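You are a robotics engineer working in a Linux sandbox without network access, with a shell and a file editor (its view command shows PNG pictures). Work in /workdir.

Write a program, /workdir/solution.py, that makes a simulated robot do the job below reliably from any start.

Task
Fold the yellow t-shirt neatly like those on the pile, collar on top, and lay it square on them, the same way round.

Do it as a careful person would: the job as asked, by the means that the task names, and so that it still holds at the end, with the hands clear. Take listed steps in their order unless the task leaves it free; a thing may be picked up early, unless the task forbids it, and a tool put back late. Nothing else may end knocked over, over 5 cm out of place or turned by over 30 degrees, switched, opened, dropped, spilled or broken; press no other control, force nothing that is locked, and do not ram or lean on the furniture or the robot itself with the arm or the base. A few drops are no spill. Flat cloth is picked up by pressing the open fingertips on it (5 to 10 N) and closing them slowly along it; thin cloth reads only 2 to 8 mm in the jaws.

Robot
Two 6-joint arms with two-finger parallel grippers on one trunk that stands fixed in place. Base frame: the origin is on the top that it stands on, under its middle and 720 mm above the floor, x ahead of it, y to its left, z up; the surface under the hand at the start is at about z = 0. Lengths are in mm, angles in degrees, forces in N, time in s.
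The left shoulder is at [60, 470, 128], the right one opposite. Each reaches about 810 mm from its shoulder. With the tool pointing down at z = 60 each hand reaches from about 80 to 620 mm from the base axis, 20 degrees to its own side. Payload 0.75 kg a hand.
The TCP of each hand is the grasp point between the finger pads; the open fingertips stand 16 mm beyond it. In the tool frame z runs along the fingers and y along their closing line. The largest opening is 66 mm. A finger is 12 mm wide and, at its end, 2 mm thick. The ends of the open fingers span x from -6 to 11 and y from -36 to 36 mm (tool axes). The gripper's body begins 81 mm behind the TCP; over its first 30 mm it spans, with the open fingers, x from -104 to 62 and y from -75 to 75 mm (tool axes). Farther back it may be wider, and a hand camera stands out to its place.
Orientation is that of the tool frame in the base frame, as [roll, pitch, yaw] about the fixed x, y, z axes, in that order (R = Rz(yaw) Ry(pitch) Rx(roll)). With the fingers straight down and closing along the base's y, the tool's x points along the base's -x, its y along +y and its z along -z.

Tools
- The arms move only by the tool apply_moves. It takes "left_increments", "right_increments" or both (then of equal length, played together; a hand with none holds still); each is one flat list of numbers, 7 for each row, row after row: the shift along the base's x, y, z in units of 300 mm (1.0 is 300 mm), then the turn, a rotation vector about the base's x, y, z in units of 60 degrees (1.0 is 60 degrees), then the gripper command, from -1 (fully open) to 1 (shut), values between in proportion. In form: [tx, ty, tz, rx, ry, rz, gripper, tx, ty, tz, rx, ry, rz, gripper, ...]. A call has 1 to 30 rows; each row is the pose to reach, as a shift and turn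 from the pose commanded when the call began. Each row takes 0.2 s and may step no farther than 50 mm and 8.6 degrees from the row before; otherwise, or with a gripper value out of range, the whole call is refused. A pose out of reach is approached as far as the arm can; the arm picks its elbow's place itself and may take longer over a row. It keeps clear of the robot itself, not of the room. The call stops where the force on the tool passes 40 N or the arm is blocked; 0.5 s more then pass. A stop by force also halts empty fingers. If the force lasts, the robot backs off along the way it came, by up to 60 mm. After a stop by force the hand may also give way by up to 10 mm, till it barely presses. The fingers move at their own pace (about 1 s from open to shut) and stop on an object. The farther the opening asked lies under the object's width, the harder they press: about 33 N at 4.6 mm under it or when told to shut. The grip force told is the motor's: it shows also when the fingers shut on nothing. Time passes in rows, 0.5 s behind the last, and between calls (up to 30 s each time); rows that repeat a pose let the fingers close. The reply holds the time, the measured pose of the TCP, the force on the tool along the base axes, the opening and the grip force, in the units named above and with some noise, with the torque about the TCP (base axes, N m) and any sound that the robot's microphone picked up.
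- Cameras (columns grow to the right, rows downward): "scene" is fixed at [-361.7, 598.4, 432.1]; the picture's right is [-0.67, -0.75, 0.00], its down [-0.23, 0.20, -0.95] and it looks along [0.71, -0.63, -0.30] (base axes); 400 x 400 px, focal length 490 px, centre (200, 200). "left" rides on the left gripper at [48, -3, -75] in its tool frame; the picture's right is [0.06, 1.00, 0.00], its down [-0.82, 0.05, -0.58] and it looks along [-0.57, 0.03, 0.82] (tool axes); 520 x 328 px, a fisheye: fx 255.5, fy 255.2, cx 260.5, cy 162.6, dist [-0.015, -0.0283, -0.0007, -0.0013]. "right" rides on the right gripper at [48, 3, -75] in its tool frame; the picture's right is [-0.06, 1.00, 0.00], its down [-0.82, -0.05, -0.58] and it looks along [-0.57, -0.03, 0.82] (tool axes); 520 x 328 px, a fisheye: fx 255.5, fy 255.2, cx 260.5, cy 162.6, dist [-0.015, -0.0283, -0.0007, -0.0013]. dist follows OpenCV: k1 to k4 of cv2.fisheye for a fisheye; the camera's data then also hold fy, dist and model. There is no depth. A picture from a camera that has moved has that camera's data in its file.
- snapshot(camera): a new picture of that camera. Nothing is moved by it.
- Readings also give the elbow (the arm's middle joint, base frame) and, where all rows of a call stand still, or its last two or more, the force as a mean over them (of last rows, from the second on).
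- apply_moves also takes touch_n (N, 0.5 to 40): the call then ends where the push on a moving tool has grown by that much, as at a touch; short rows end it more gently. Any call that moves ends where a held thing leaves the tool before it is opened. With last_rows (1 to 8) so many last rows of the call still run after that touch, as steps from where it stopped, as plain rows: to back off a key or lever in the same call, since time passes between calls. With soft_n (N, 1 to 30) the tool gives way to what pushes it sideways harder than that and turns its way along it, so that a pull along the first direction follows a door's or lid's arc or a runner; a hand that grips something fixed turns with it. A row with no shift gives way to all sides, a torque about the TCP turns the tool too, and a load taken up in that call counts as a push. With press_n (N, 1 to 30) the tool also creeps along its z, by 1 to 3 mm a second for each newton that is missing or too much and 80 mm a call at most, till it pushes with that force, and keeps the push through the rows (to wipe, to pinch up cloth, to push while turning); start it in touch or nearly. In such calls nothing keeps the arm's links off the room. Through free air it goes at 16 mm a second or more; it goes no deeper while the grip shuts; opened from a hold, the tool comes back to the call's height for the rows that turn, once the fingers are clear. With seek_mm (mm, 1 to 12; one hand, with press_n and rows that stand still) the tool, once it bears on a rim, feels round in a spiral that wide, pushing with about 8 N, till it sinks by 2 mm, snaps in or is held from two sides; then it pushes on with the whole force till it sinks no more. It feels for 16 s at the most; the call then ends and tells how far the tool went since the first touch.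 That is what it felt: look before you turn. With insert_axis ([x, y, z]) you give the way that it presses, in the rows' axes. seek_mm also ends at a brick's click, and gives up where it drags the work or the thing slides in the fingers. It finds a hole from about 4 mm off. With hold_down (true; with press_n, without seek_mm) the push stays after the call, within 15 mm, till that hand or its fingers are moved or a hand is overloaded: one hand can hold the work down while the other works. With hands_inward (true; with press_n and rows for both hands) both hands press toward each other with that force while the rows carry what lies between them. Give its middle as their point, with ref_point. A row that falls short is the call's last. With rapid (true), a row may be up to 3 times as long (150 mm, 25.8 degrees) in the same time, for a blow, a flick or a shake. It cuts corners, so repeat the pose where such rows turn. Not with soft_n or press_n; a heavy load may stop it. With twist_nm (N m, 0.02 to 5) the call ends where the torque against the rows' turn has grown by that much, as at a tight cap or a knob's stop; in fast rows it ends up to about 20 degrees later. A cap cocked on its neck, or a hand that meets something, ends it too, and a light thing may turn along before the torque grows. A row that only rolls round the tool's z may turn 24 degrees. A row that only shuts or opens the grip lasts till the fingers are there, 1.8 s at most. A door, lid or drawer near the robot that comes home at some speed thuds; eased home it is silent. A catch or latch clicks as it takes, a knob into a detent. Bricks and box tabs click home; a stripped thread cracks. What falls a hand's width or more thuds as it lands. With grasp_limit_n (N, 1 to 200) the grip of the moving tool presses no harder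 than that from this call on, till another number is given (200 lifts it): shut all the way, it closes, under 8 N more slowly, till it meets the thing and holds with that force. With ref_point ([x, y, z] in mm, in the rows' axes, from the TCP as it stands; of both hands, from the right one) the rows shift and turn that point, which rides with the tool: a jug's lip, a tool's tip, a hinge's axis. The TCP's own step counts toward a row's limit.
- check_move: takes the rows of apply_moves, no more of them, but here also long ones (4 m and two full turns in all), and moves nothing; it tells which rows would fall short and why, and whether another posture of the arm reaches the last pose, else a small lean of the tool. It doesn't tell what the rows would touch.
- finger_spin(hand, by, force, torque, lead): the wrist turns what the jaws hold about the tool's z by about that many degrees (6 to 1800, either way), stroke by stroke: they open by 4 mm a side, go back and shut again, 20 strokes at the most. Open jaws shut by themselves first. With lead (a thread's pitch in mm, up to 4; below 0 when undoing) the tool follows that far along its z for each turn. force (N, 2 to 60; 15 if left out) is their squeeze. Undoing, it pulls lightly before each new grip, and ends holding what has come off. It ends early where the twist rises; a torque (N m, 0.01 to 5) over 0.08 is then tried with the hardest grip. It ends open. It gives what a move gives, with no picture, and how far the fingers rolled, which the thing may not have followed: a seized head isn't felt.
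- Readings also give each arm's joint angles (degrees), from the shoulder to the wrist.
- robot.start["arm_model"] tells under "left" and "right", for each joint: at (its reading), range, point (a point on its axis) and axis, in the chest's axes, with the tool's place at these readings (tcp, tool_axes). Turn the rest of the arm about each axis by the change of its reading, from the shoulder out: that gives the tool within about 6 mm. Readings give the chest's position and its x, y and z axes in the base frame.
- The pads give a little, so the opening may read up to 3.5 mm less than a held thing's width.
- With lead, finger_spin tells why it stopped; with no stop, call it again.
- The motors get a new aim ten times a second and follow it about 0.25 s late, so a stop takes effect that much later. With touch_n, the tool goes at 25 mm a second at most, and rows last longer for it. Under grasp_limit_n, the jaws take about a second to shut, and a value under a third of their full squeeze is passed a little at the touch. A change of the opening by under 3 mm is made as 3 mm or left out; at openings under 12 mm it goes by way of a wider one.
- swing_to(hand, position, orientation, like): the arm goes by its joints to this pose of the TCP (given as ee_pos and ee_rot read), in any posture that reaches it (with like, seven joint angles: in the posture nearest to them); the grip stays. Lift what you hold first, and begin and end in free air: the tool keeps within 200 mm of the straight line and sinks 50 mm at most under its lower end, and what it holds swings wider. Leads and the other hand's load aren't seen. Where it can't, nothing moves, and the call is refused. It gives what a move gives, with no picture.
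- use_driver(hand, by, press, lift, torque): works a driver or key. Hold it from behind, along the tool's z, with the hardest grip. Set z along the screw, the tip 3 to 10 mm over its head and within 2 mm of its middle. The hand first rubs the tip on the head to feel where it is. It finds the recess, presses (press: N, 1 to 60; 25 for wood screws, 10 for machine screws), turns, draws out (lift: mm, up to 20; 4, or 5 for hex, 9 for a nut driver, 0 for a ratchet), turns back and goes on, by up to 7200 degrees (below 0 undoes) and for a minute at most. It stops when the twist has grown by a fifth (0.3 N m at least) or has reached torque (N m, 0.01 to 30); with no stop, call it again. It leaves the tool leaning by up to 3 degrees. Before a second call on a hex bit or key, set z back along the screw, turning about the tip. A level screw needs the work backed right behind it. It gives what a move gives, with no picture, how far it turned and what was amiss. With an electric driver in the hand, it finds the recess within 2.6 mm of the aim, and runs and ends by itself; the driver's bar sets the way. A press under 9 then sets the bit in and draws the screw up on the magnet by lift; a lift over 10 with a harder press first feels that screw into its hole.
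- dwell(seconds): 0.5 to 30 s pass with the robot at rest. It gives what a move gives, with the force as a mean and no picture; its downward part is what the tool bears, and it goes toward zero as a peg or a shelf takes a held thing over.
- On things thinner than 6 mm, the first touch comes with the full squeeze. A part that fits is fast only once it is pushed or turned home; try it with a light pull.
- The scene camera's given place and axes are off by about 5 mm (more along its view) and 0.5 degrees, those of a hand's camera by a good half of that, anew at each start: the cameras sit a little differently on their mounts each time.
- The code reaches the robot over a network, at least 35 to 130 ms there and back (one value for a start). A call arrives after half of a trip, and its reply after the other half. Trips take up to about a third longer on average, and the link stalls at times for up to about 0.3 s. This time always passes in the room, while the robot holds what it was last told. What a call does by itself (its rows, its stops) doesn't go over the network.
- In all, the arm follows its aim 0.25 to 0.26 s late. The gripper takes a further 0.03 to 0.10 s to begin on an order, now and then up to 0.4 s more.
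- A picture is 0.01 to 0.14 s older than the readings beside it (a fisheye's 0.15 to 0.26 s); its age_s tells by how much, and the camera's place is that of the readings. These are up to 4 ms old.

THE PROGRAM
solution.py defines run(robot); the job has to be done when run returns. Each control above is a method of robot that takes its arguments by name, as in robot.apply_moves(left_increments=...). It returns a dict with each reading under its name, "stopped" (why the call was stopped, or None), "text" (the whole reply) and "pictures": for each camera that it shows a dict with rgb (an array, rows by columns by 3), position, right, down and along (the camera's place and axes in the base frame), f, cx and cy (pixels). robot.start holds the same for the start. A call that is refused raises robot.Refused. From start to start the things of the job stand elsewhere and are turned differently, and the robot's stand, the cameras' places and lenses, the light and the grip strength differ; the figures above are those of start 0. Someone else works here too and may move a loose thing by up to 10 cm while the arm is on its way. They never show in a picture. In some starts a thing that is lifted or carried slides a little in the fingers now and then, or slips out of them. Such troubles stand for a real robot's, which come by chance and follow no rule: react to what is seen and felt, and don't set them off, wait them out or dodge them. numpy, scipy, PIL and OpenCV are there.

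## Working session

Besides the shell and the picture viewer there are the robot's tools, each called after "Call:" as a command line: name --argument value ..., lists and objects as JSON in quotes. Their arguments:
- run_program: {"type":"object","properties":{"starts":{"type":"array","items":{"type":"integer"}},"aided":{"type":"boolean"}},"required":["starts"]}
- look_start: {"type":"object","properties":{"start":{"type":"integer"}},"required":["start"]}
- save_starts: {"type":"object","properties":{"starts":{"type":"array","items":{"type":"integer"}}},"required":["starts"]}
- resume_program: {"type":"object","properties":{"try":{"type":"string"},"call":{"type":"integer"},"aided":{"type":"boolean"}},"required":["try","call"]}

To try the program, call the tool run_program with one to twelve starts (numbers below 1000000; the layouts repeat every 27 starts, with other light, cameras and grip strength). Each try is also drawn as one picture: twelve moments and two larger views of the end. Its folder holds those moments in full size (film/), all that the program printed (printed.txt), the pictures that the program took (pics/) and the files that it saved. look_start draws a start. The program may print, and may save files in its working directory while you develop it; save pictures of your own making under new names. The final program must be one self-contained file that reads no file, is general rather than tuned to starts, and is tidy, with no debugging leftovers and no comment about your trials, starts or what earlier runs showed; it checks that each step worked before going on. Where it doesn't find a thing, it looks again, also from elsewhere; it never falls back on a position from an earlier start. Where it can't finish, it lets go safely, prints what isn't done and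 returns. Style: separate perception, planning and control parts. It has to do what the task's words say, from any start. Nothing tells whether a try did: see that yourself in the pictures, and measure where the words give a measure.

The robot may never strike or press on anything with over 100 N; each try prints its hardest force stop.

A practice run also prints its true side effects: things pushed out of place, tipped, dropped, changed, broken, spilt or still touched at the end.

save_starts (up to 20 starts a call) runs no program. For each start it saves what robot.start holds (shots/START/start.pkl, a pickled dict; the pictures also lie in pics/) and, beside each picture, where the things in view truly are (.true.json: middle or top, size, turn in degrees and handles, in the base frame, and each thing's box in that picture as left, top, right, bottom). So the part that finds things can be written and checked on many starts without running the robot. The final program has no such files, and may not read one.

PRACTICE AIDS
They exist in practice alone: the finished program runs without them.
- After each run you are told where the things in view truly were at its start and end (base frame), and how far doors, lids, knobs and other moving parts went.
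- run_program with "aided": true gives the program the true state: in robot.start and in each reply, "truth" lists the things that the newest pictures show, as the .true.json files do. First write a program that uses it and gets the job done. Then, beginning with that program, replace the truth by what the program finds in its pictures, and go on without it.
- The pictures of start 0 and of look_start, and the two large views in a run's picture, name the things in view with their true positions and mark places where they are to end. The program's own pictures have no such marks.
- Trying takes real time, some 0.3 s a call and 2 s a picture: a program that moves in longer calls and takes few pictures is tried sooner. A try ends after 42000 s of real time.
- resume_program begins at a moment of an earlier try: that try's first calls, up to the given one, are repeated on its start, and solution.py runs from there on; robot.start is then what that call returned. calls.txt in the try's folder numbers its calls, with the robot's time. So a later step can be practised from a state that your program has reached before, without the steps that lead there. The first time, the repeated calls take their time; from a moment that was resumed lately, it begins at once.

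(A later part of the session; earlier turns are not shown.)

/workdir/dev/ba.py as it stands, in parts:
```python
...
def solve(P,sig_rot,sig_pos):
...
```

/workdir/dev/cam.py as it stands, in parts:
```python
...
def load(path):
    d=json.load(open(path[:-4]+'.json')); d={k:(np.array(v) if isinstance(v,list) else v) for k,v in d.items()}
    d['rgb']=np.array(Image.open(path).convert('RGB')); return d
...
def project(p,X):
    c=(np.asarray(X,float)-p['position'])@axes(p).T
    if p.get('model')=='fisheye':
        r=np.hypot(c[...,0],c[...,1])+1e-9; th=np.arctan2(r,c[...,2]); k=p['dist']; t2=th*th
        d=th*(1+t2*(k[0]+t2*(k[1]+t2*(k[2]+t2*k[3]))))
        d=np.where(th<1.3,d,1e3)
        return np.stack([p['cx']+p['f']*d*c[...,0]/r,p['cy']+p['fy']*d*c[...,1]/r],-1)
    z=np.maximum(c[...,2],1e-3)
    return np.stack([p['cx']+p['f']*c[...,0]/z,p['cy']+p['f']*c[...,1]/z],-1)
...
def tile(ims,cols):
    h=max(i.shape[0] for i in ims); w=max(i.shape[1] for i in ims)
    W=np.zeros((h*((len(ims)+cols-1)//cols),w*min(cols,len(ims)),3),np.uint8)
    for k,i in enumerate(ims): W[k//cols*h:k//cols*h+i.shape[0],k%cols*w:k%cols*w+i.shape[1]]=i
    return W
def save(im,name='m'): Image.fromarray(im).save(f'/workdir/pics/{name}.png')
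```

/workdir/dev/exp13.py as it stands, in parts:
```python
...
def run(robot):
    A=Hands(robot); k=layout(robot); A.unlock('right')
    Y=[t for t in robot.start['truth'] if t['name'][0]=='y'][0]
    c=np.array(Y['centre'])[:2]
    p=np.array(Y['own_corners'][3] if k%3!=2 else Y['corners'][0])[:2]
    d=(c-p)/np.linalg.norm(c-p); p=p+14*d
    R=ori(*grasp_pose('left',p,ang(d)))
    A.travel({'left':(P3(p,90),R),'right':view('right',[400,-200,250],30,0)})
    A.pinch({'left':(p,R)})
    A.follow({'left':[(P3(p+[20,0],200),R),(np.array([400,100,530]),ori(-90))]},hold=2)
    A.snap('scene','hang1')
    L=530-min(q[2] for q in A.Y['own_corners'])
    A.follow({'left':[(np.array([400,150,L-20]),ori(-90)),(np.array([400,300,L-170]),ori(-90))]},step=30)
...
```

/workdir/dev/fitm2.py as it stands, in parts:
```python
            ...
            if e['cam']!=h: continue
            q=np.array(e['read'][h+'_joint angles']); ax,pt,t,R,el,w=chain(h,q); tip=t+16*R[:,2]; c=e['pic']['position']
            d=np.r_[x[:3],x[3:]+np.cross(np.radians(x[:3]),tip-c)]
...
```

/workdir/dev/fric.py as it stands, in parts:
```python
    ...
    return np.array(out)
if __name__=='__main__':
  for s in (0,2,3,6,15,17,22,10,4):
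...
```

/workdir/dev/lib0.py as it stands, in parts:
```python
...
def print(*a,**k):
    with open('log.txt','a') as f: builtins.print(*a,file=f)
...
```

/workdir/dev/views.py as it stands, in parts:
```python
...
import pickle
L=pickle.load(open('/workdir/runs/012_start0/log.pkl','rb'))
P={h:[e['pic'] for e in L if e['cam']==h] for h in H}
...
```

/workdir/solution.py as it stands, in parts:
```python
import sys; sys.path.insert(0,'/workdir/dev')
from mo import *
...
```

View /workdir/pics/a.png

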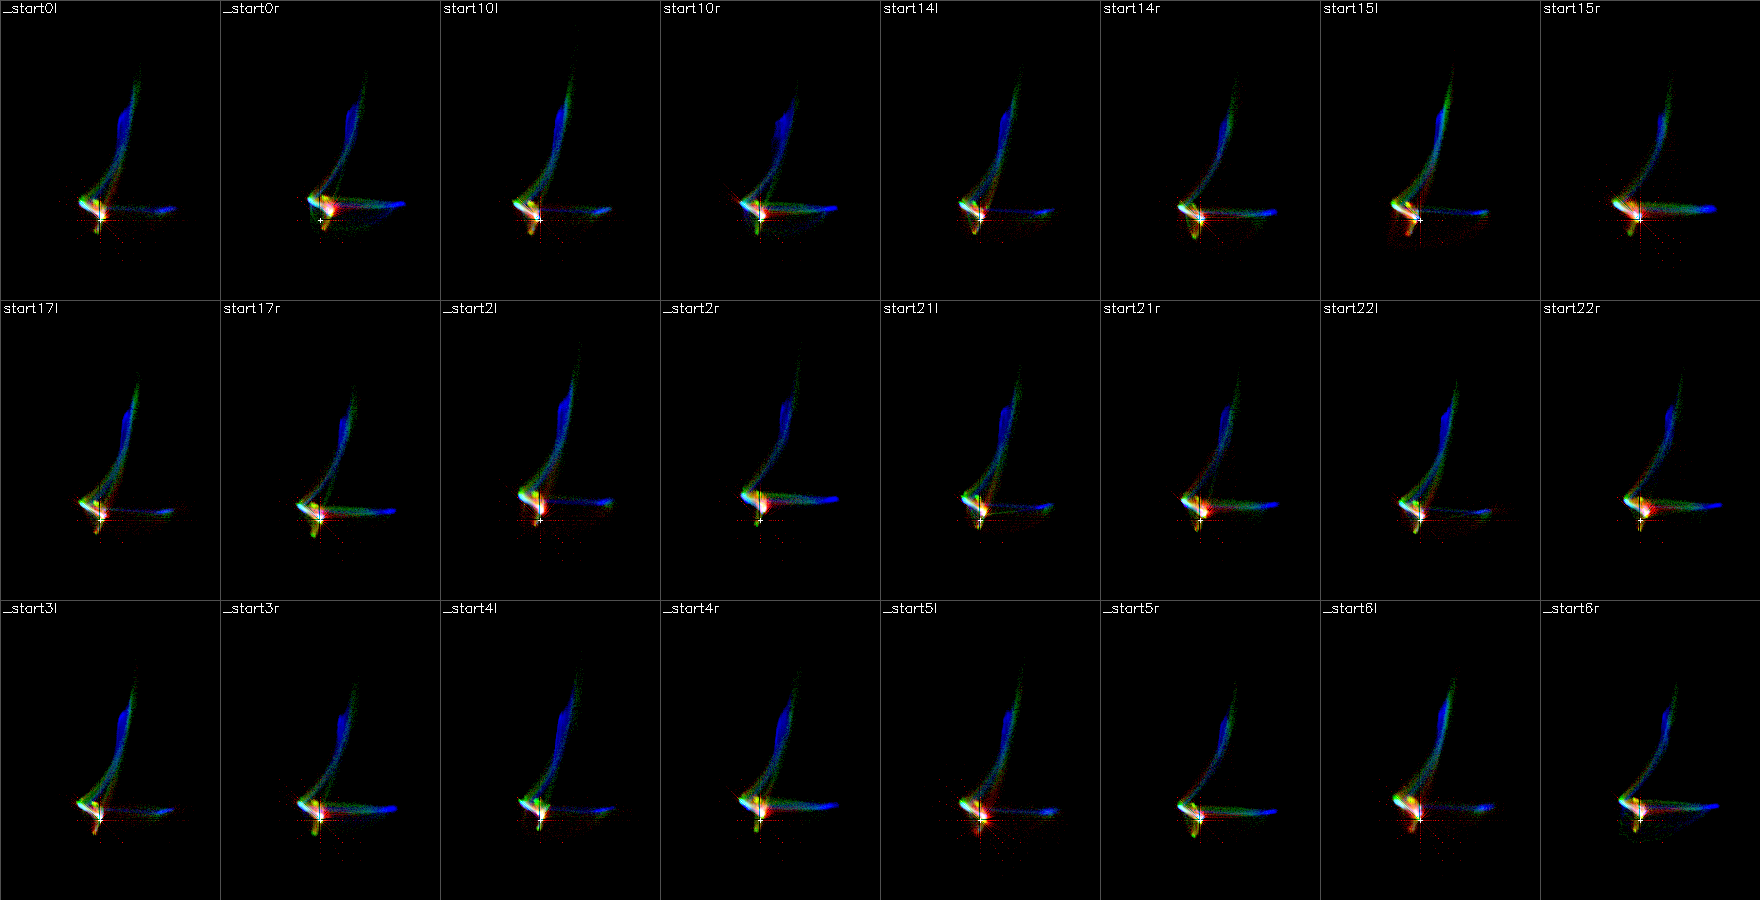

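View /workdir/pics/b.png

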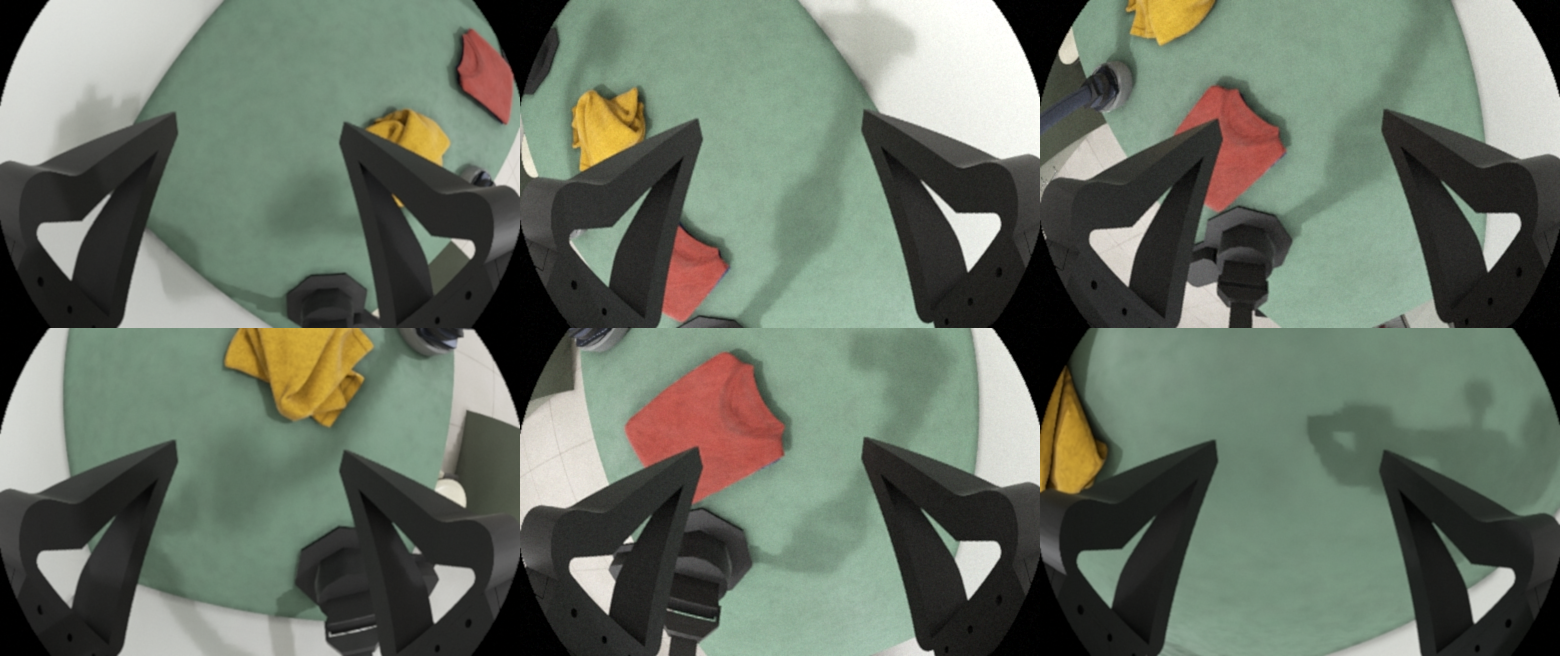

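```bash
mkdir -p /workdir/src; cd /workdir/src
cat > a_geometry.py <<'E'
"""Fold the yellow t-shirt like those on the pile and lay it square on them.

The shirt is drawn out of its heap, spread face down, folded at both sides and
in half, and carried to the pile. After every step the hands let go and their
cameras look at the result. Lengths are in mm and angles in degrees.
"""
import itertools
from collections import namedtuple

import cv2
import numpy as np
from scipy import ndimage
from scipy.optimize import least_squares
from scipy.spatial.transform import Rotation


class Setback(Exception):
    """A step did not work or cannot be done from the present state."""


# ---------------------------------------------------------------------------
# Geometry and kinematics
# ---------------------------------------------------------------------------

HANDS = ("left", "right")
SIDE = {"left": 1, "right": -1}
SHOULDER = {hand: np.array([60.0, 470.0 * SIDE[hand], 128.0]) for hand in HANDS}
UPPER_ARM = np.array([59.5, 0.0, 300.0])
FOREARM = 300.0
WRIST_TO_TIP = 215.7
TCP_TO_TIP = 16.0
FULL_OPENING = 66.0
JOINT_LOW = np.array([-170.0, -100.0, 28.0, -160.0, 12.0, -172.0])
JOINT_HIGH = np.array([170.0, 68.0, 172.0, 160.0, 123.0, 172.0])
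UP = np.array([0.0, 0.0, 1.0])

Links = namedtuple("Links", "elbow wrist tip tool roll_axis pitch_axis")


def unit(angle):
    angle = np.radians(angle)
    return np.stack([np.cos(angle), np.sin(angle)], -1)


def heading(vector):
    vector = np.asarray(vector)
    return np.degrees(np.arctan2(vector[..., 1], vector[..., 0]))


def length(vector):
    return np.linalg.norm(vector, axis=-1)


def wrap(angle):
    return (angle + 180.0) % 360.0 - 180.0


def at_height(xy, z):
    xy = np.asarray(xy, float)
    return np.concatenate([xy, np.broadcast_to(z, xy.shape[:-1])[..., None]], -1)


def rotation(vector):
    vector = np.asarray(vector, float)
    matrices = Rotation.from_rotvec(vector.reshape(-1, 3), degrees=True).as_matrix()
    return matrices.reshape(vector.shape + (3,))


def rotation_between(start, end):
    turn = end @ np.swapaxes(start, -1, -2)
    vectors = Rotation.from_matrix(turn.reshape(-1, 3, 3)).as_rotvec(degrees=True)
    return vectors.reshape(turn.shape[:-1])


def rot_y(angle):
    return rotation(np.multiply.outer(angle, [0.0, 1.0, 0.0]))


def rot_z(angle):
    return rotation(np.multiply.outer(angle, UP))


def tool_axes(yaw, lean):
    """Fingers down and closing across `yaw`, then tipped along the 2-vector `lean`."""
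    return rotation(np.cross(at_height(lean, 0.0), UP)) @ rot_z(yaw) @ rot_y(180.0)


def outward(hand, points):
    """Heading from the hand's shoulder to the points."""
    return heading(np.asarray(points)[..., :2] - SHOULDER[hand][:2])


def resample(corners, spacing):
    """Evenly spaced points along a closed polygon."""
    ring = np.vstack([corners, corners[:1]])
    way = np.r_[0.0, np.cumsum(length(np.diff(ring, axis=0)))]
    steps = np.arange(0.0, way[-1], spacing)
    return np.stack([np.interp(steps, way, column) for column in ring.T], -1)


def forward(hand, joints):
    q = np.moveaxis(np.asarray(joints, float), -1, 0)
    upper = rot_z(q[0]) @ rot_y(q[1])
    fore = upper @ rot_y(q[2])
    rolled = fore @ rot_z(q[3])
    tool = rolled @ rot_y(q[4]) @ rot_z(q[5])
    elbow = SHOULDER[hand] + upper @ UPPER_ARM
    wrist = elbow + FOREARM * fore[..., 2]
    tip = wrist + WRIST_TO_TIP * tool[..., 2]
    return Links(elbow, wrist, tip, tool, fore[..., 2], rolled[..., 1])


def inverse(hand, tip, tool):
    """Elbow-up joint angles for a fingertip pose; out of reach, the arm comes out straight."""
    wrist = tip - WRIST_TO_TIP * tool[..., 2] - SHOULDER[hand]
    upper = length(UPPER_ARM)
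    cosine = (length(wrist) ** 2 - upper ** 2 - FOREARM ** 2) / (2 * upper * FOREARM)
    bend = np.arccos(np.clip(cosine, -1.0, 1.0))
    crank = np.arctan2(UPPER_ARM[0], UPPER_ARM[2])
    shoulder = np.degrees(np.arctan2(length(wrist[..., :2]), wrist[..., 2]) - crank
                          - np.arctan2(FOREARM * np.sin(bend), upper + FOREARM * np.cos(bend)))
    waist, elbow = heading(wrist), np.degrees(bend + crank)
    rest = np.swapaxes(rot_z(waist) @ rot_y(shoulder + elbow), -1, -2) @ tool
    pitch = np.degrees(np.arccos(np.clip(rest[..., 2, 2], -1.0, 1.0)))
    spin = np.degrees(np.arctan2(rest[..., 2, 1], -rest[..., 2, 0]))
    return np.stack([waist, shoulder, elbow, heading(rest[..., 2]), pitch, spin], -1)


def joint_margin(joints):
    return np.minimum(joints - JOINT_LOW, JOINT_HIGH - joints).min(-1)


class Arm:
    """Relates an arm's joint readings to where its fingertips and camera truly are."""

    # Joint offsets, shift of the base, turn and shift of the camera on its mount.
    SPREAD = np.array([1, 1, 1, 3, 3, 3, 3, 3, 3, 0.3, 0.3, 0.3, 3, 3, 3], float)
    WRIST_DROOP = 0.5

    def __init__(self, hand):
        self.hand = hand
        self.errors = np.zeros(len(self.SPREAD))

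    def droop(self, joints):
        links = forward(self.hand, joints)
        torque = np.cross(UP, links.tool[..., 2]) * self.WRIST_DROOP
        droop = np.zeros(np.shape(joints))
        droop[..., 3] = (torque * links.roll_axis).sum(-1)
        droop[..., 4] = (torque * links.pitch_axis).sum(-1)
        return droop

    def links(self, joints, errors=None):
        errors = self.errors if errors is None else errors
        links = forward(self.hand, joints + errors[..., :6] + self.droop(joints))
        return links._replace(tip=links.tip + errors[..., 6:9])

    def joints(self, tip, tool):
        joints = inverse(self.hand, tip - self.errors[6:9], tool)
        return joints - self.errors[:6] - self.droop(joints)

E
cat > b_perception.py <<'E'

# ---------------------------------------------------------------------------
# Perception: pictures, calibration and the top view
# ---------------------------------------------------------------------------

CELL = 2.5
GRID_ORIGIN = np.array([-220.0, -640.0])
GRID = GRID_ORIGIN + CELL * np.moveaxis(np.indices((420, 512)), 0, -1)


def to_cells(xy):
    return (np.asarray(xy) - GRID_ORIGIN) / CELL


def lookup(image, cells):
    cells = np.asarray(cells, float)
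    values = ndimage.map_coordinates(image, cells.reshape(-1, 2).T, order=1, mode="nearest")
    return values.reshape(cells.shape[:-1])


def signed_distance(mask):
    """Distance in cells from the mask's border, negative inside."""
    return np.where(mask, 0.5 - ndimage.distance_transform_edt(mask),
                    ndimage.distance_transform_edt(~mask) - 0.5)


def largest_patch(mask):
    labels, count = ndimage.label(ndimage.binary_opening(mask))
    if not count:
        return np.zeros_like(mask)
    return ndimage.binary_fill_holes(labels == np.bincount(labels.ravel())[1:].argmax() + 1)


def border(mask):
    contours, _ = cv2.findContours(mask.astype(np.uint8), cv2.RETR_EXTERNAL, cv2.CHAIN_APPROX_NONE)
    return GRID_ORIGIN + CELL * max(contours, key=len)[:, 0, ::-1]


def blur(image, sigma):
    return cv2.GaussianBlur(image.astype(np.float32), (0, 0), sigma)


def detail(image, valid, fine, coarse):
    """Band-pass filter that ignores what lies outside `valid`."""
    def smooth(sigma):
        return blur(image * valid, sigma) / (blur(valid, sigma) + 1e-4)
    return (smooth(fine) - smooth(coarse)) * valid


class View:
    """A picture of a hand's camera, sorted by colour, with the camera's pose."""

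    # Turn and shift of the camera that the arm's model does not explain.
    SPREAD = np.array([0.3, 0.3, 0.3, 2.5, 2.5, 2.5])

    def __init__(self, arm, picture, joints):
        self.arm, self.picture, self.joints = arm, picture, joints
        read = forward(arm.hand, joints)
        self.mount_place = (np.asarray(picture["position"]) - read.tip) @ read.tool
        self.mount_axes = np.array([picture[k] for k in ("right", "down", "along")]) @ read.tool
        self.play = np.zeros(len(self.SPREAD))
        self.sort_colours(np.asarray(picture["rgb"]))

    def sort_colours(self, rgb):
        logs = np.log(blur(rgb, 0.7) + 6.0)
        chroma = logs[..., [0, 2]] - logs[..., [1]]
        dark = logs.max(-1) < np.log(70.0)
        fingers = dark & (logs.max(-1) > np.log(30.0))
        if fingers.any():
            chroma -= np.median(chroma[fingers], 0)
        red, blue = chroma[..., 0], chroma[..., 1]
        grey = ndimage.binary_opening((length(chroma) < 0.11) | (dark & (blue > -0.4)), iterations=2)
        self.open = ~ndimage.binary_dilation(grey, iterations=3)
        self.yellow = (blue < -0.45) & (red > -0.05) & (red < -blue)
        self.table = ndimage.binary_erosion((red < -0.09) & (blue > -0.35) & ~dark, iterations=2)
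        self.coloured = (red > 0.27) & ~self.yellow & (blue > -0.45)
        self.brightness = np.log(rgb[..., :2].mean(-1) + 6.0)

    def pose(self, change=None):
        """The camera's place and axes, for any changes to the arm's errors and the play."""
        values = np.r_[self.arm.errors, self.play] + (0.0 if change is None else change)
        links = self.arm.links(self.joints, values[..., :15])
        offset = links.tool @ (self.mount_place + values[..., 12:15])[..., None]
        turn = rotation(values[..., 15:18]) @ links.tool @ rotation(values[..., 9:12])
        return links.tip + offset[..., 0] + values[..., 18:], self.mount_axes @ np.swapaxes(turn, -1, -2)

    def rays(self, points):
        place, axes = self.pose()
        return (points - place) @ axes.T

    def ground(self, rays):
        """Where rays meet the table, and how that depends on the pose's parameters."""
        step = 0.01
        place, axes = self.pose(np.vstack([np.zeros(21), step * np.eye(21)]))
        way = rays @ axes
        spots = place[:, None, :2] - way[..., :2] * place[:, None, 2:] / way[..., 2:]
        return spots[0], np.moveaxis(spots[1:] - spots[0], 0, -1) / step

    def sample(self, points, *images):
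        """The images' values where a grid of points shows; zero outside the picture."""
        lens, rays = self.picture, self.rays(points)
        radius = length(rays[..., :2]) + 1e-9
        angle = np.arctan2(radius, rays[..., 2])
        bent = angle * np.polyval(np.r_[np.asarray(lens["dist"])[::-1], 1.0], angle ** 2)
        scale = np.where(angle < 1.1, bent, 100.0) / radius
        columns = (lens["cx"] + lens["f"] * scale * rays[..., 0]).astype(np.float32)
        rows = (lens["cy"] + lens["fy"] * scale * rays[..., 1]).astype(np.float32)
        return [cv2.remap(image.astype(np.float32), columns, rows, cv2.INTER_LINEAR) for image in images]

    def weight(self, points):
        """How well the points are seen: most from near by and from straight above."""
        way = self.pose()[0] - points
        return (way[..., 2] / length(way)) ** 4 * (400.0 / length(way)) ** 2

    def texture(self):
        """The table's mottling seen from above, and where it is seen."""
        image, table = self.sample(at_height(GRID, 0.0), blur(self.brightness, 0.7), self.table)
        valid = (table > 0.99).astype(np.float32)
        grain = detail(image, valid, 1.0, 5.0)
        if valid.any():
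            grain /= 1.5 * np.median(np.abs(grain[valid > 0])) + 1e-9
        energy = blur(np.minimum(grain ** 2, 100.0), 3.5)
        return (grain / np.sqrt(1.0 + energy ** 2 / 4)).astype(np.float32), valid


def match_textures(first, second, search, half=18, spacing=26):
    """Table points of the first texture, and where the second one shows them."""
    size = 2 * half + 1
    usable = (cv2.blur(first[1], (size, size)) > 0.9) & (cv2.blur(second[1], (size, size)) > 0.6)
    padded = np.pad(second[0], search + half)
    pairs = []
    for row, column in np.argwhere(usable[half:-half:spacing, half:-half:spacing]) * spacing + half:
        patch = first[0][row - half:row + half + 1, column - half:column + half + 1]
        window = padded[row:row + size + 2 * search, column:column + size + 2 * search]
        scores = cv2.matchTemplate(window, patch, cv2.TM_CCOEFF_NORMED)
        _, best, _, (j, i) = cv2.minMaxLoc(scores)
        if best > 0.5 and 0 < min(i, j) and max(i, j) < 2 * search:
            before, after = scores[[i - 1, i], [j, j - 1]], scores[[i + 1, i], [j, j + 1]]
            peak = [i, j] + 0.5 * (before - after) / (before + after - 2 * best - 1e-6)
            pairs.append([[row, column], peak + [row - search, column - search]])
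    pairs = np.array(pairs, np.float32).reshape(-1, 2, 2)
    if len(pairs) < 5:
        return None
    _, agree = cv2.estimateAffine2D(pairs[:, 0].copy(), pairs[:, 1].copy(), ransacReprojThreshold=2.5)
    if agree is None or agree.sum() < 5:
        return None
    return at_height(GRID_ORIGIN + CELL * pairs[agree[:, 0] > 0].transpose(1, 0, 2), 0.0)


def robust_rows(misfit, slope, scale):
    """Weighted rows of a least-squares problem in which points that fit badly count little."""
    weight = 0.5 / np.sqrt(1.0 + (length(misfit) / scale) ** 2)
    return (misfit * weight[:, None]).ravel(), (slope * weight[:, None, None]).reshape(misfit.size, -1)


def calibrate(arms, views):
    """Find the arms' errors from how the table's mottling lines up between the views."""
    owners = [(arms[hand], "errors") for hand in HANDS] + [(view, "play") for view in views]
    spread = np.concatenate([owner.SPREAD for owner, _ in owners])
    slots = np.split(np.arange(len(spread)), np.cumsum([len(owner.SPREAD) for owner, _ in owners])[:-1])
    columns = [np.r_[slots[HANDS.index(view.arm.hand)], slot] for view, slot in zip(views, slots[2:])]
    for search in (36, 12, 4):
        textures = [view.texture() for view in views]
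        ties = []
        for i, j in itertools.combinations(range(len(views)), 2):
            points = match_textures(textures[i], textures[j], search)
            if points is not None:
                ties.append((i, views[i].rays(points[0]), j, views[j].rays(points[1])))
        for scale in (30.0, 8.0, 2.0):
            values = np.concatenate([getattr(*owner) for owner in owners])
            normal, gradient = np.diag(spread ** -2.0), values / spread ** 2
            for i, rays_i, j, rays_j in ties:
                (spots_i, slope_i), (spots_j, slope_j) = views[i].ground(rays_i), views[j].ground(rays_j)
                slope = np.zeros(spots_i.shape + spread.shape)
                slope[..., columns[i]] += slope_i
                slope[..., columns[j]] -= slope_j
                misfit, slope = robust_rows(spots_i - spots_j, slope, scale)
                normal += slope.T @ slope
                gradient += slope.T @ misfit
            values -= np.linalg.solve(normal, gradient)
            for owner, slot in zip(owners, slots):
                setattr(*owner, values[slot])
    if len(ties) < len(views):
        raise Setback("the cameras' views of the table do not line up")


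def table_texture(views):
    """The table's mottling from all views, as a reference for later ones."""
    grains, valids = zip(*(view.texture() for view in views))
    weights = np.array([valid * view.weight(at_height(GRID, 0.0)) for valid, view in zip(valids, views)])
    grain = (weights * grains).sum(0) / (weights.sum(0) + 1e-6)
    return grain.astype(np.float32), (weights.sum(0) > 0.02).astype(np.float32)


def register(view, reference):
    """Refine a view's pose against the table's mottling."""
    points = match_textures(view.texture(), reference, 8, spacing=13)
    if points is None:
        return
    rays = view.rays(points[0])
    for scale in (8.0, 2.0, 2.0):
        spots, slope = view.ground(rays)
        misfit, slope = robust_rows(spots - points[1, :, :2], slope[..., 15:], scale)
        view.play = view.play - np.linalg.solve(slope.T @ slope + np.diag(View.SPREAD ** -2.0),
                                                slope.T @ misfit + view.play / View.SPREAD ** 2)


def vote(views, colour, points):
    """The share of the views that show a colour at a grid of points, and their total weight."""
    votes, total = 0.0, 0.0
    for view in views:
        shown, visible = view.sample(points, getattr(view, colour), view.open)
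        weight = view.weight(points) * (visible > 0.99)
        votes, total = votes + weight * shown, total + weight
    return votes / (total + 1e-9), total


class Outline:
    """The yellow shirt seen from above, taken to lie at a given height."""

    def __init__(self, views, height):
        self.views, self.height = views, height
        share, weight = vote(views, "yellow", at_height(GRID, height))
        seen = weight > 0.02
        nearest_seen = ndimage.distance_transform_edt(~seen, return_distances=False, return_indices=True)
        self.mask = largest_patch((share > 0.6)[tuple(nearest_seen)])
        if (self.mask & seen).sum() * CELL ** 2 < 5000:
            raise Setback("the yellow shirt is not in view")
        self.field = CELL * signed_distance(self.mask)
        self.points = resample(border(self.mask), 4.0)
        self.centre = GRID[self.mask].mean(0)
        self.area = self.mask.sum() * CELL ** 2
        self.hidden = (lookup(seen.astype(float), to_cells(self.points)) < 0.5).mean()

    def distance(self, xy):
        return lookup(self.field, to_cells(xy))

    def corners(self, reach=45.0):
        """The outline's corners, sharpest first, as (point, inward heading, opening angle)."""
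        steps = int(reach / 4.0)
        before = np.roll(self.points, steps, 0) - self.points
        after = np.roll(self.points, -steps, 0) - self.points
        angle = np.abs(wrap(heading(before) - heading(after)))
        inward = heading(before / length(before)[:, None] + after / length(after)[:, None])
        angle[self.distance(self.points + 8.0 * unit(inward)) > 0] = 180.0
        sharpest = angle <= ndimage.minimum_filter1d(angle, steps + 1, mode="wrap")
        found = sorted(np.flatnonzero(sharpest & (angle < 140)), key=lambda i: angle[i])
        return [Corner(self.points[i], inward[i], angle[i]) for i in found]

    def corner_near(self, point, inward, radius=45.0):
        """The spot of the outline near `point` that stands out farthest against `inward`."""
        offsets = self.points - point
        near = length(offsets) < max(radius, length(offsets).min() + 10.0)
        depth = offsets[near] @ unit(inward)
        return Corner(self.points[near][depth < depth.min() + 2.0].mean(0), inward, 90.0)

    def shift_in(self, view, point, radius=70.0, search=8):
        """How far from its known place a close view shows the outline around `point`."""
        steps = np.arange(-radius, radius + 1, CELL)
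        patch = point + np.stack(np.meshgrid(steps, steps, indexing="ij"), -1)
        shown, visible = view.sample(at_height(patch, self.height), view.yellow, view.open)
        weight = (visible > 0.99) * np.exp(-(length(patch - point) / 50.0) ** 2)
        shifts = CELL / 2 * (np.moveaxis(np.indices((4 * search + 1,) * 2), 0, -1).reshape(-1, 2) - 2 * search)
        misfit = np.array([(weight * np.abs(np.clip(0.5 - self.distance(patch - shift) / 4, 0, 1) - shown)).sum()
                           for shift in shifts]) / (weight.sum() + 1e-6)
        best = np.argmin(misfit + 1e-4 * length(shifts) ** 2)
        if misfit[best] > 0.2 or np.abs(shifts[best]).max() >= CELL * search:
            raise Setback("the shirt is no longer where it was seen")
        return shifts[best]


Corner = namedtuple("Corner", "point inward angle")


class Box(namedtuple("Box", "centre heading width length")):
    """A rectangle on the table; its length runs along `heading`."""

    @classmethod
    def around(cls, points, near_heading):
        angle = cv2.minAreaRect(points.astype(np.float32))[2]
        angle = near_heading + (angle - near_heading + 45.0) % 90.0 - 45.0
        axes = unit(np.array([angle - 90.0, angle]))
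        low, high = (points @ axes.T).min(0), (points @ axes.T).max(0)
        return cls((low + high) / 2 @ axes, angle, *(high - low))

    def place(self, local):
        return self.centre + np.asarray(local) @ unit(np.array([self.heading - 90.0, self.heading]))

    def local(self, xy):
        return (xy - self.centre) @ unit(np.array([self.heading - 90.0, self.heading])).T

    def distance(self, xy):
        beyond = np.abs(self.local(xy)) - [self.width / 2, self.length / 2]
        return length(np.maximum(beyond, 0.0)) + np.minimum(beyond.max(-1), 0.0)


def collar_box(points):
    """The rectangle round a folded shirt, headed to the end that the collar leaves ragged."""
    def raggedness(box):
        across, along = box.local(points).T
        end = (along > box.length / 2 - 40.0) & (np.abs(across) < 0.42 * box.width)
        return np.std(along[end]) + 0.05 * (box.length - box.width)
    return max((Box.around(points, angle) for angle in (0.0, 90.0, 180.0, -90.0)), key=raggedness)


def find_pile(views):
    """The top shirt of the pile as a Box headed to its collar, and the height of its edge."""
    share, weight = vote(views, "coloured", at_height(GRID, 30.0))
    patch = largest_patch((share > 0.5) & (weight > 0.05))
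    if patch.sum() * CELL ** 2 < 15000:
        raise Setback("the pile is not in view")
    around = ndimage.find_objects(ndimage.binary_dilation(patch, iterations=20).astype(int))[0]

    def disagreement(height):
        share, weight = vote(views, "coloured", at_height(GRID[around], height))
        return (share * (1 - share) * (weight > 0.05)).sum()

    height = min(np.arange(10.0, 100.0, 3.0), key=disagreement)
    share, weight = vote(views, "coloured", at_height(GRID, height))
    return collar_box(resample(border(largest_patch((share > 0.6) & (weight > 0.05))), 4.0)), height


def find_walls(views):
    """The table's far and side edges, as outward normals and their distances from the origin."""
    count = sum(view.sample(at_height(GRID, 0.0), view.table)[0] > 0.9 for view in views)
    hull = cv2.convexHull(border(largest_patch(count >= 2)).astype(np.float32))[:, 0]
    normals = unit(np.arange(-100.0, 101.0, 2.0))
    return normals, (hull @ normals.T).max(0)

E
cat > /workdir/dev/build.py <<'E'
import glob,sys
src=''.join(open(f).read() for f in sorted(glob.glob('/workdir/src/[a-y]_*.py')))
open('/workdir/dev/core.py','w').write(src)
if len(sys.argv)>1:
    open('/workdir/solution.py','w').write(src+(open('/workdir/src/z_'+sys.argv[1]+'.py').read() if sys.argv[1]!='final' else ''))
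E
cat > /workdir/dev/t1.py <<'E'
import sys; sys.path.insert(0,'/workdir/dev')
from core import *
import pickle,glob,time,json
from cam import tile,save
np.set_printoptions(precision=1,suppress=True,linewidth=200)
def jr(h,r):
    q=np.array(r[h+'_joint angles'])[[0,1,3,4,5,6]]; s=-SIDE[h]; return q*[s,1,1,s,1,s]
def disp(a): return np.ascontiguousarray(a[::-1,::-1])
def px(p): c=to_cells(p); return (int(511-c[1]),int(419-c[0]))
def mosaic(views,h=0):
    P=at_height(GRID,h); acc=0;tot=0
    for v in views:
        rgb,o=v.sample(P,v.picture['rgb'],v.open); w=(v.weight(P)**2*(o>.99))[...,None]; acc=acc+rgb*w; tot=tot+w
    return disp((acc/(tot+1e-9)).astype(np.uint8))
if __name__=='__main__':
  ims=[]
  for r in sorted(glob.glob('/workdir/runs/016_*')):
    L=pickle.load(open(r+'/log.pkl','rb')); st=int(r.split('start')[1])
    arms={h:Arm(h) for h in HANDS}; t=time.time()
    V=[View(arms[e['cam']],e['pic'],jr(e['cam'],e['read'])) for e in L if e['cam']!='scene' and e['tag']=='survey']
    calibrate(arms,V); t1=time.time()-t
    pile,z=find_pile(V); n,d=find_walls(V); o=Outline(V,3.)
    T=[x for x in json.load(open(f'/workdir/shots/{st}/pics/000_scene.true.json'))['things']]
    tp=max([x for x in T if x['name'][0]=='f'],key=lambda x:x['centre'][2])
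    ref=table_texture(V); B=[View(arms[e['cam']],e['pic'],jr(e['cam'],e['read'])) for e in L if e['tag']=='back']
    for b in B: register(b,ref)
    print(st,f'{t1:.0f}s {time.time()-t:.0f}s pile err',pile.centre-tp['centre'][:2],round(pile.heading-tp['yaw']-90,1),np.array(pile[2:]),z,'wall',d[[50,95,5]],'z',arms['left'].errors[8].round(1),arms['right'].errors[8].round(1),'play',np.std([v.play for v in V],0),B[0].play)
    pickle.dump((arms,V,pile,z,(n,d)),open(f'/tmp/cal_{st}.pkl','wb'))
    im=mosaic(V,3)
    for p in o.points: cv2.circle(im,px(p),0,(255,0,255))
    for c in o.corners(): cv2.line(im,px(c.point),px(c.point+30*unit(c.inward)),(0,0,255)); cv2.putText(im,str(int(c.angle)),px(c.point-15*unit(c.inward)),0,.3,(255,255,255))
    for p in T[0]['own_corners']+[T[0]['neck']]: cv2.circle(im,px(p[:2]),2,(255,255,255))
    cv2.polylines(im,[np.array([px(p) for p in pile.place(np.array([[1,1],[1,-1],[-1,-1],[-1,1]])*[pile.width/2,pile.length/2])])],True,(255,255,0))
    ims.append(im[:,40:-40])
  save(tile(ims,4),'a')
E
cd /workdir; python3 dev/build.py; python3 dev/t1.py
```

```text
0 4s 6s pile err [3.9 5.3] 0.3 [178.6 215.8] 31.0 wall [720.  637.5 640. ] z -3.1 0.5 play [0.1 0.1 0.1 0.8 0.9 1. ] [-0.2 -0.1  0.  -0.8  0.8 -2.1]
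10 4s 6s pile err [6.6 1.5] 180.5 [181.2 219.3] 31.0 wall [687.5 622.5 640. ] z -3.8 -0.1 play [0.5 0.5 0.1 1.  1.5 5.5] [-0.7 -1.2  0.1  5.7 -6.5  6.9]Traceback (most recent call last):
  File "/workdir/dev/t1.py", line 24, in <module>
    tp=max([x for x in T if x['name'][0]=='f'],key=lambda x:x['centre'][2])
ValueError: max() iterable argument is empty
```

View /workdir/pics/a.png

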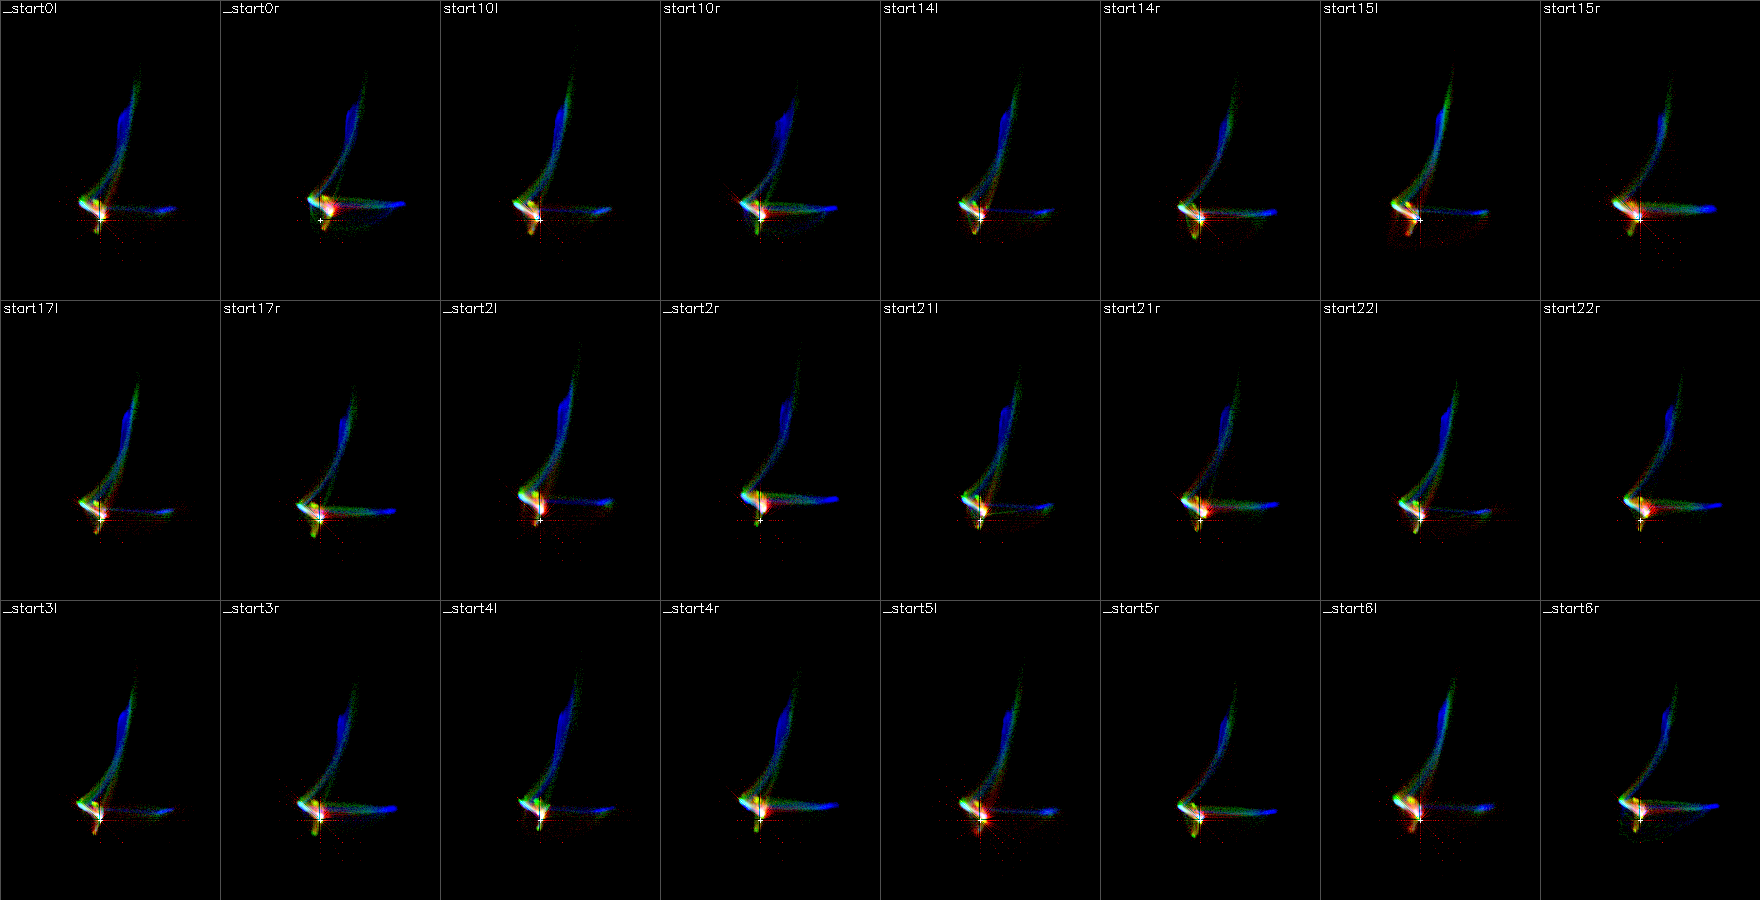

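```bash
cd /workdir; sed -i "s|    T=\[x for x in json.load.*|    T=list({(x['name'],x['centre'][2]):x for e in L for x in e['truth']}.values()); T.sort(key=lambda x:x['name'][0]!='y')|" dev/t1.py; python3 dev/t1.py
```

```text
0 4s 6s pile err [3.9 5.3] 0.3 [178.6 215.8] 31.0 wall [720.  637.5 640. ] z -3.1 0.5 play [0.1 0.1 0.1 0.8 0.9 1. ] [-0.2 -0.1  0.  -0.8  0.8 -2.1]
10 4s 5s pile err [6.6 1.5] 180.5 [181.2 219.3] 31.0 wall [687.5 622.5 640. ] z -3.8 -0.1 play [0.5 0.5 0.1 1.  1.5 5.5] [-0.7 -1.2  0.1  5.7 -6.5  6.9]
14 3s 5s pile err [1.9 1.4] 2.6 [179.7 220.3] 34.0 wall [572.5 637.5 640. ] z -3.1 -0.7 play [0.1 0.1 0.1 0.8 0.6 0.8] [ 0.   0.  -0.  -0.2 -0.7 -1.2]
15 4s 6s pile err [-1.8 -3. ] 0.2 [180.6 218.5] 31.0 wall [717.5 637.5 640. ] z -1.5 -0.8 play [0.1 0.1 0.1 0.8 0.5 0.9] [-0.  -0.   0.  -1.2 -0.  -1.2]
17 4s 6s pile err [4.4 2.8] 182.8 [180.5 219.8] 28.0 wall [672.5 630.  640. ] z -2.0 -1.0 play [0.1 0.1 0.1 0.8 0.8 1.1] [-0.1 -0.  -0.  -0.6 -0.2 -1.9]
2 4s 6s pile err [ 1.  -0.4] 1.3 [179.4 217.1] 31.0 wall [717.5 637.5 640. ] z -1.9 -2.1 play [0.1 0.1 0.1 0.7 0.6 1.1] [-0.2  0.1 -0.1  0.1 -0.3 -1.3]
21 3s 5s pile err [ 4.2 -4.4] 180.8 [181.7 221.2] 28.0 wall [630.  637.5 640. ] z -2.0 -1.7 play [0.1 0.1 0.1 0.8 0.5 0.8] [-0.3  0.1  0.1 -0.7 -0.4 -1.8]
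22 4s 6s pile err [ 6.7 -3.9] 182.4 [183.2 220.9] 28.0 wall [675.  637.5 640. ] z 0.4 -0.9 play [0.1 0.1 0.1 0.5 0.7 0.9] [-0.  -0.2 -0.2 -0.4 -0.4 -0.7]
3 4s 6s pile err [3.8 1.5] 0.6 [179.9 220.2] 28.0 wall [725. 620. 640.] z -2.8 -0.3 play [0.1 0.1 0.1 0.6 0.8 1.2] [-0.1 -0.2 -0.2 -0.5 -0.2 -1.6]
4 4s 6s pile err [5.2 4.8] 2.0 [178.6 218.1] 28.0 wall [722.5 625.  640. ] z -2.5 -1.0 play [0.1 0.1 0.1 0.7 0.8 1.3] [-0.1 -0.1 -0.1 -1.6 -0.5 -1.9]
5 3s 5s pile err [4. 5.] 2.2 [178.4 218.4] 34.0 wall [625.  637.5 640. ] z -0.9 0.3 play [0.1 0.1 0.1 0.8 0.4 1. ] [ 0.3 -0.1 -0.4 -0.6 -1.4 -1.1]
6 4s 6s pile err [-5.2  3.8] 3.0 [177.5 217.5] 31.0 wall [710.  637.5 640. ] z -1.6 -0.6 play [0.1 0.2 0.1 1.  0.6 1.8] [ 0.1  0.2 -0.1 -0.6 -0.6 -4.4]
```

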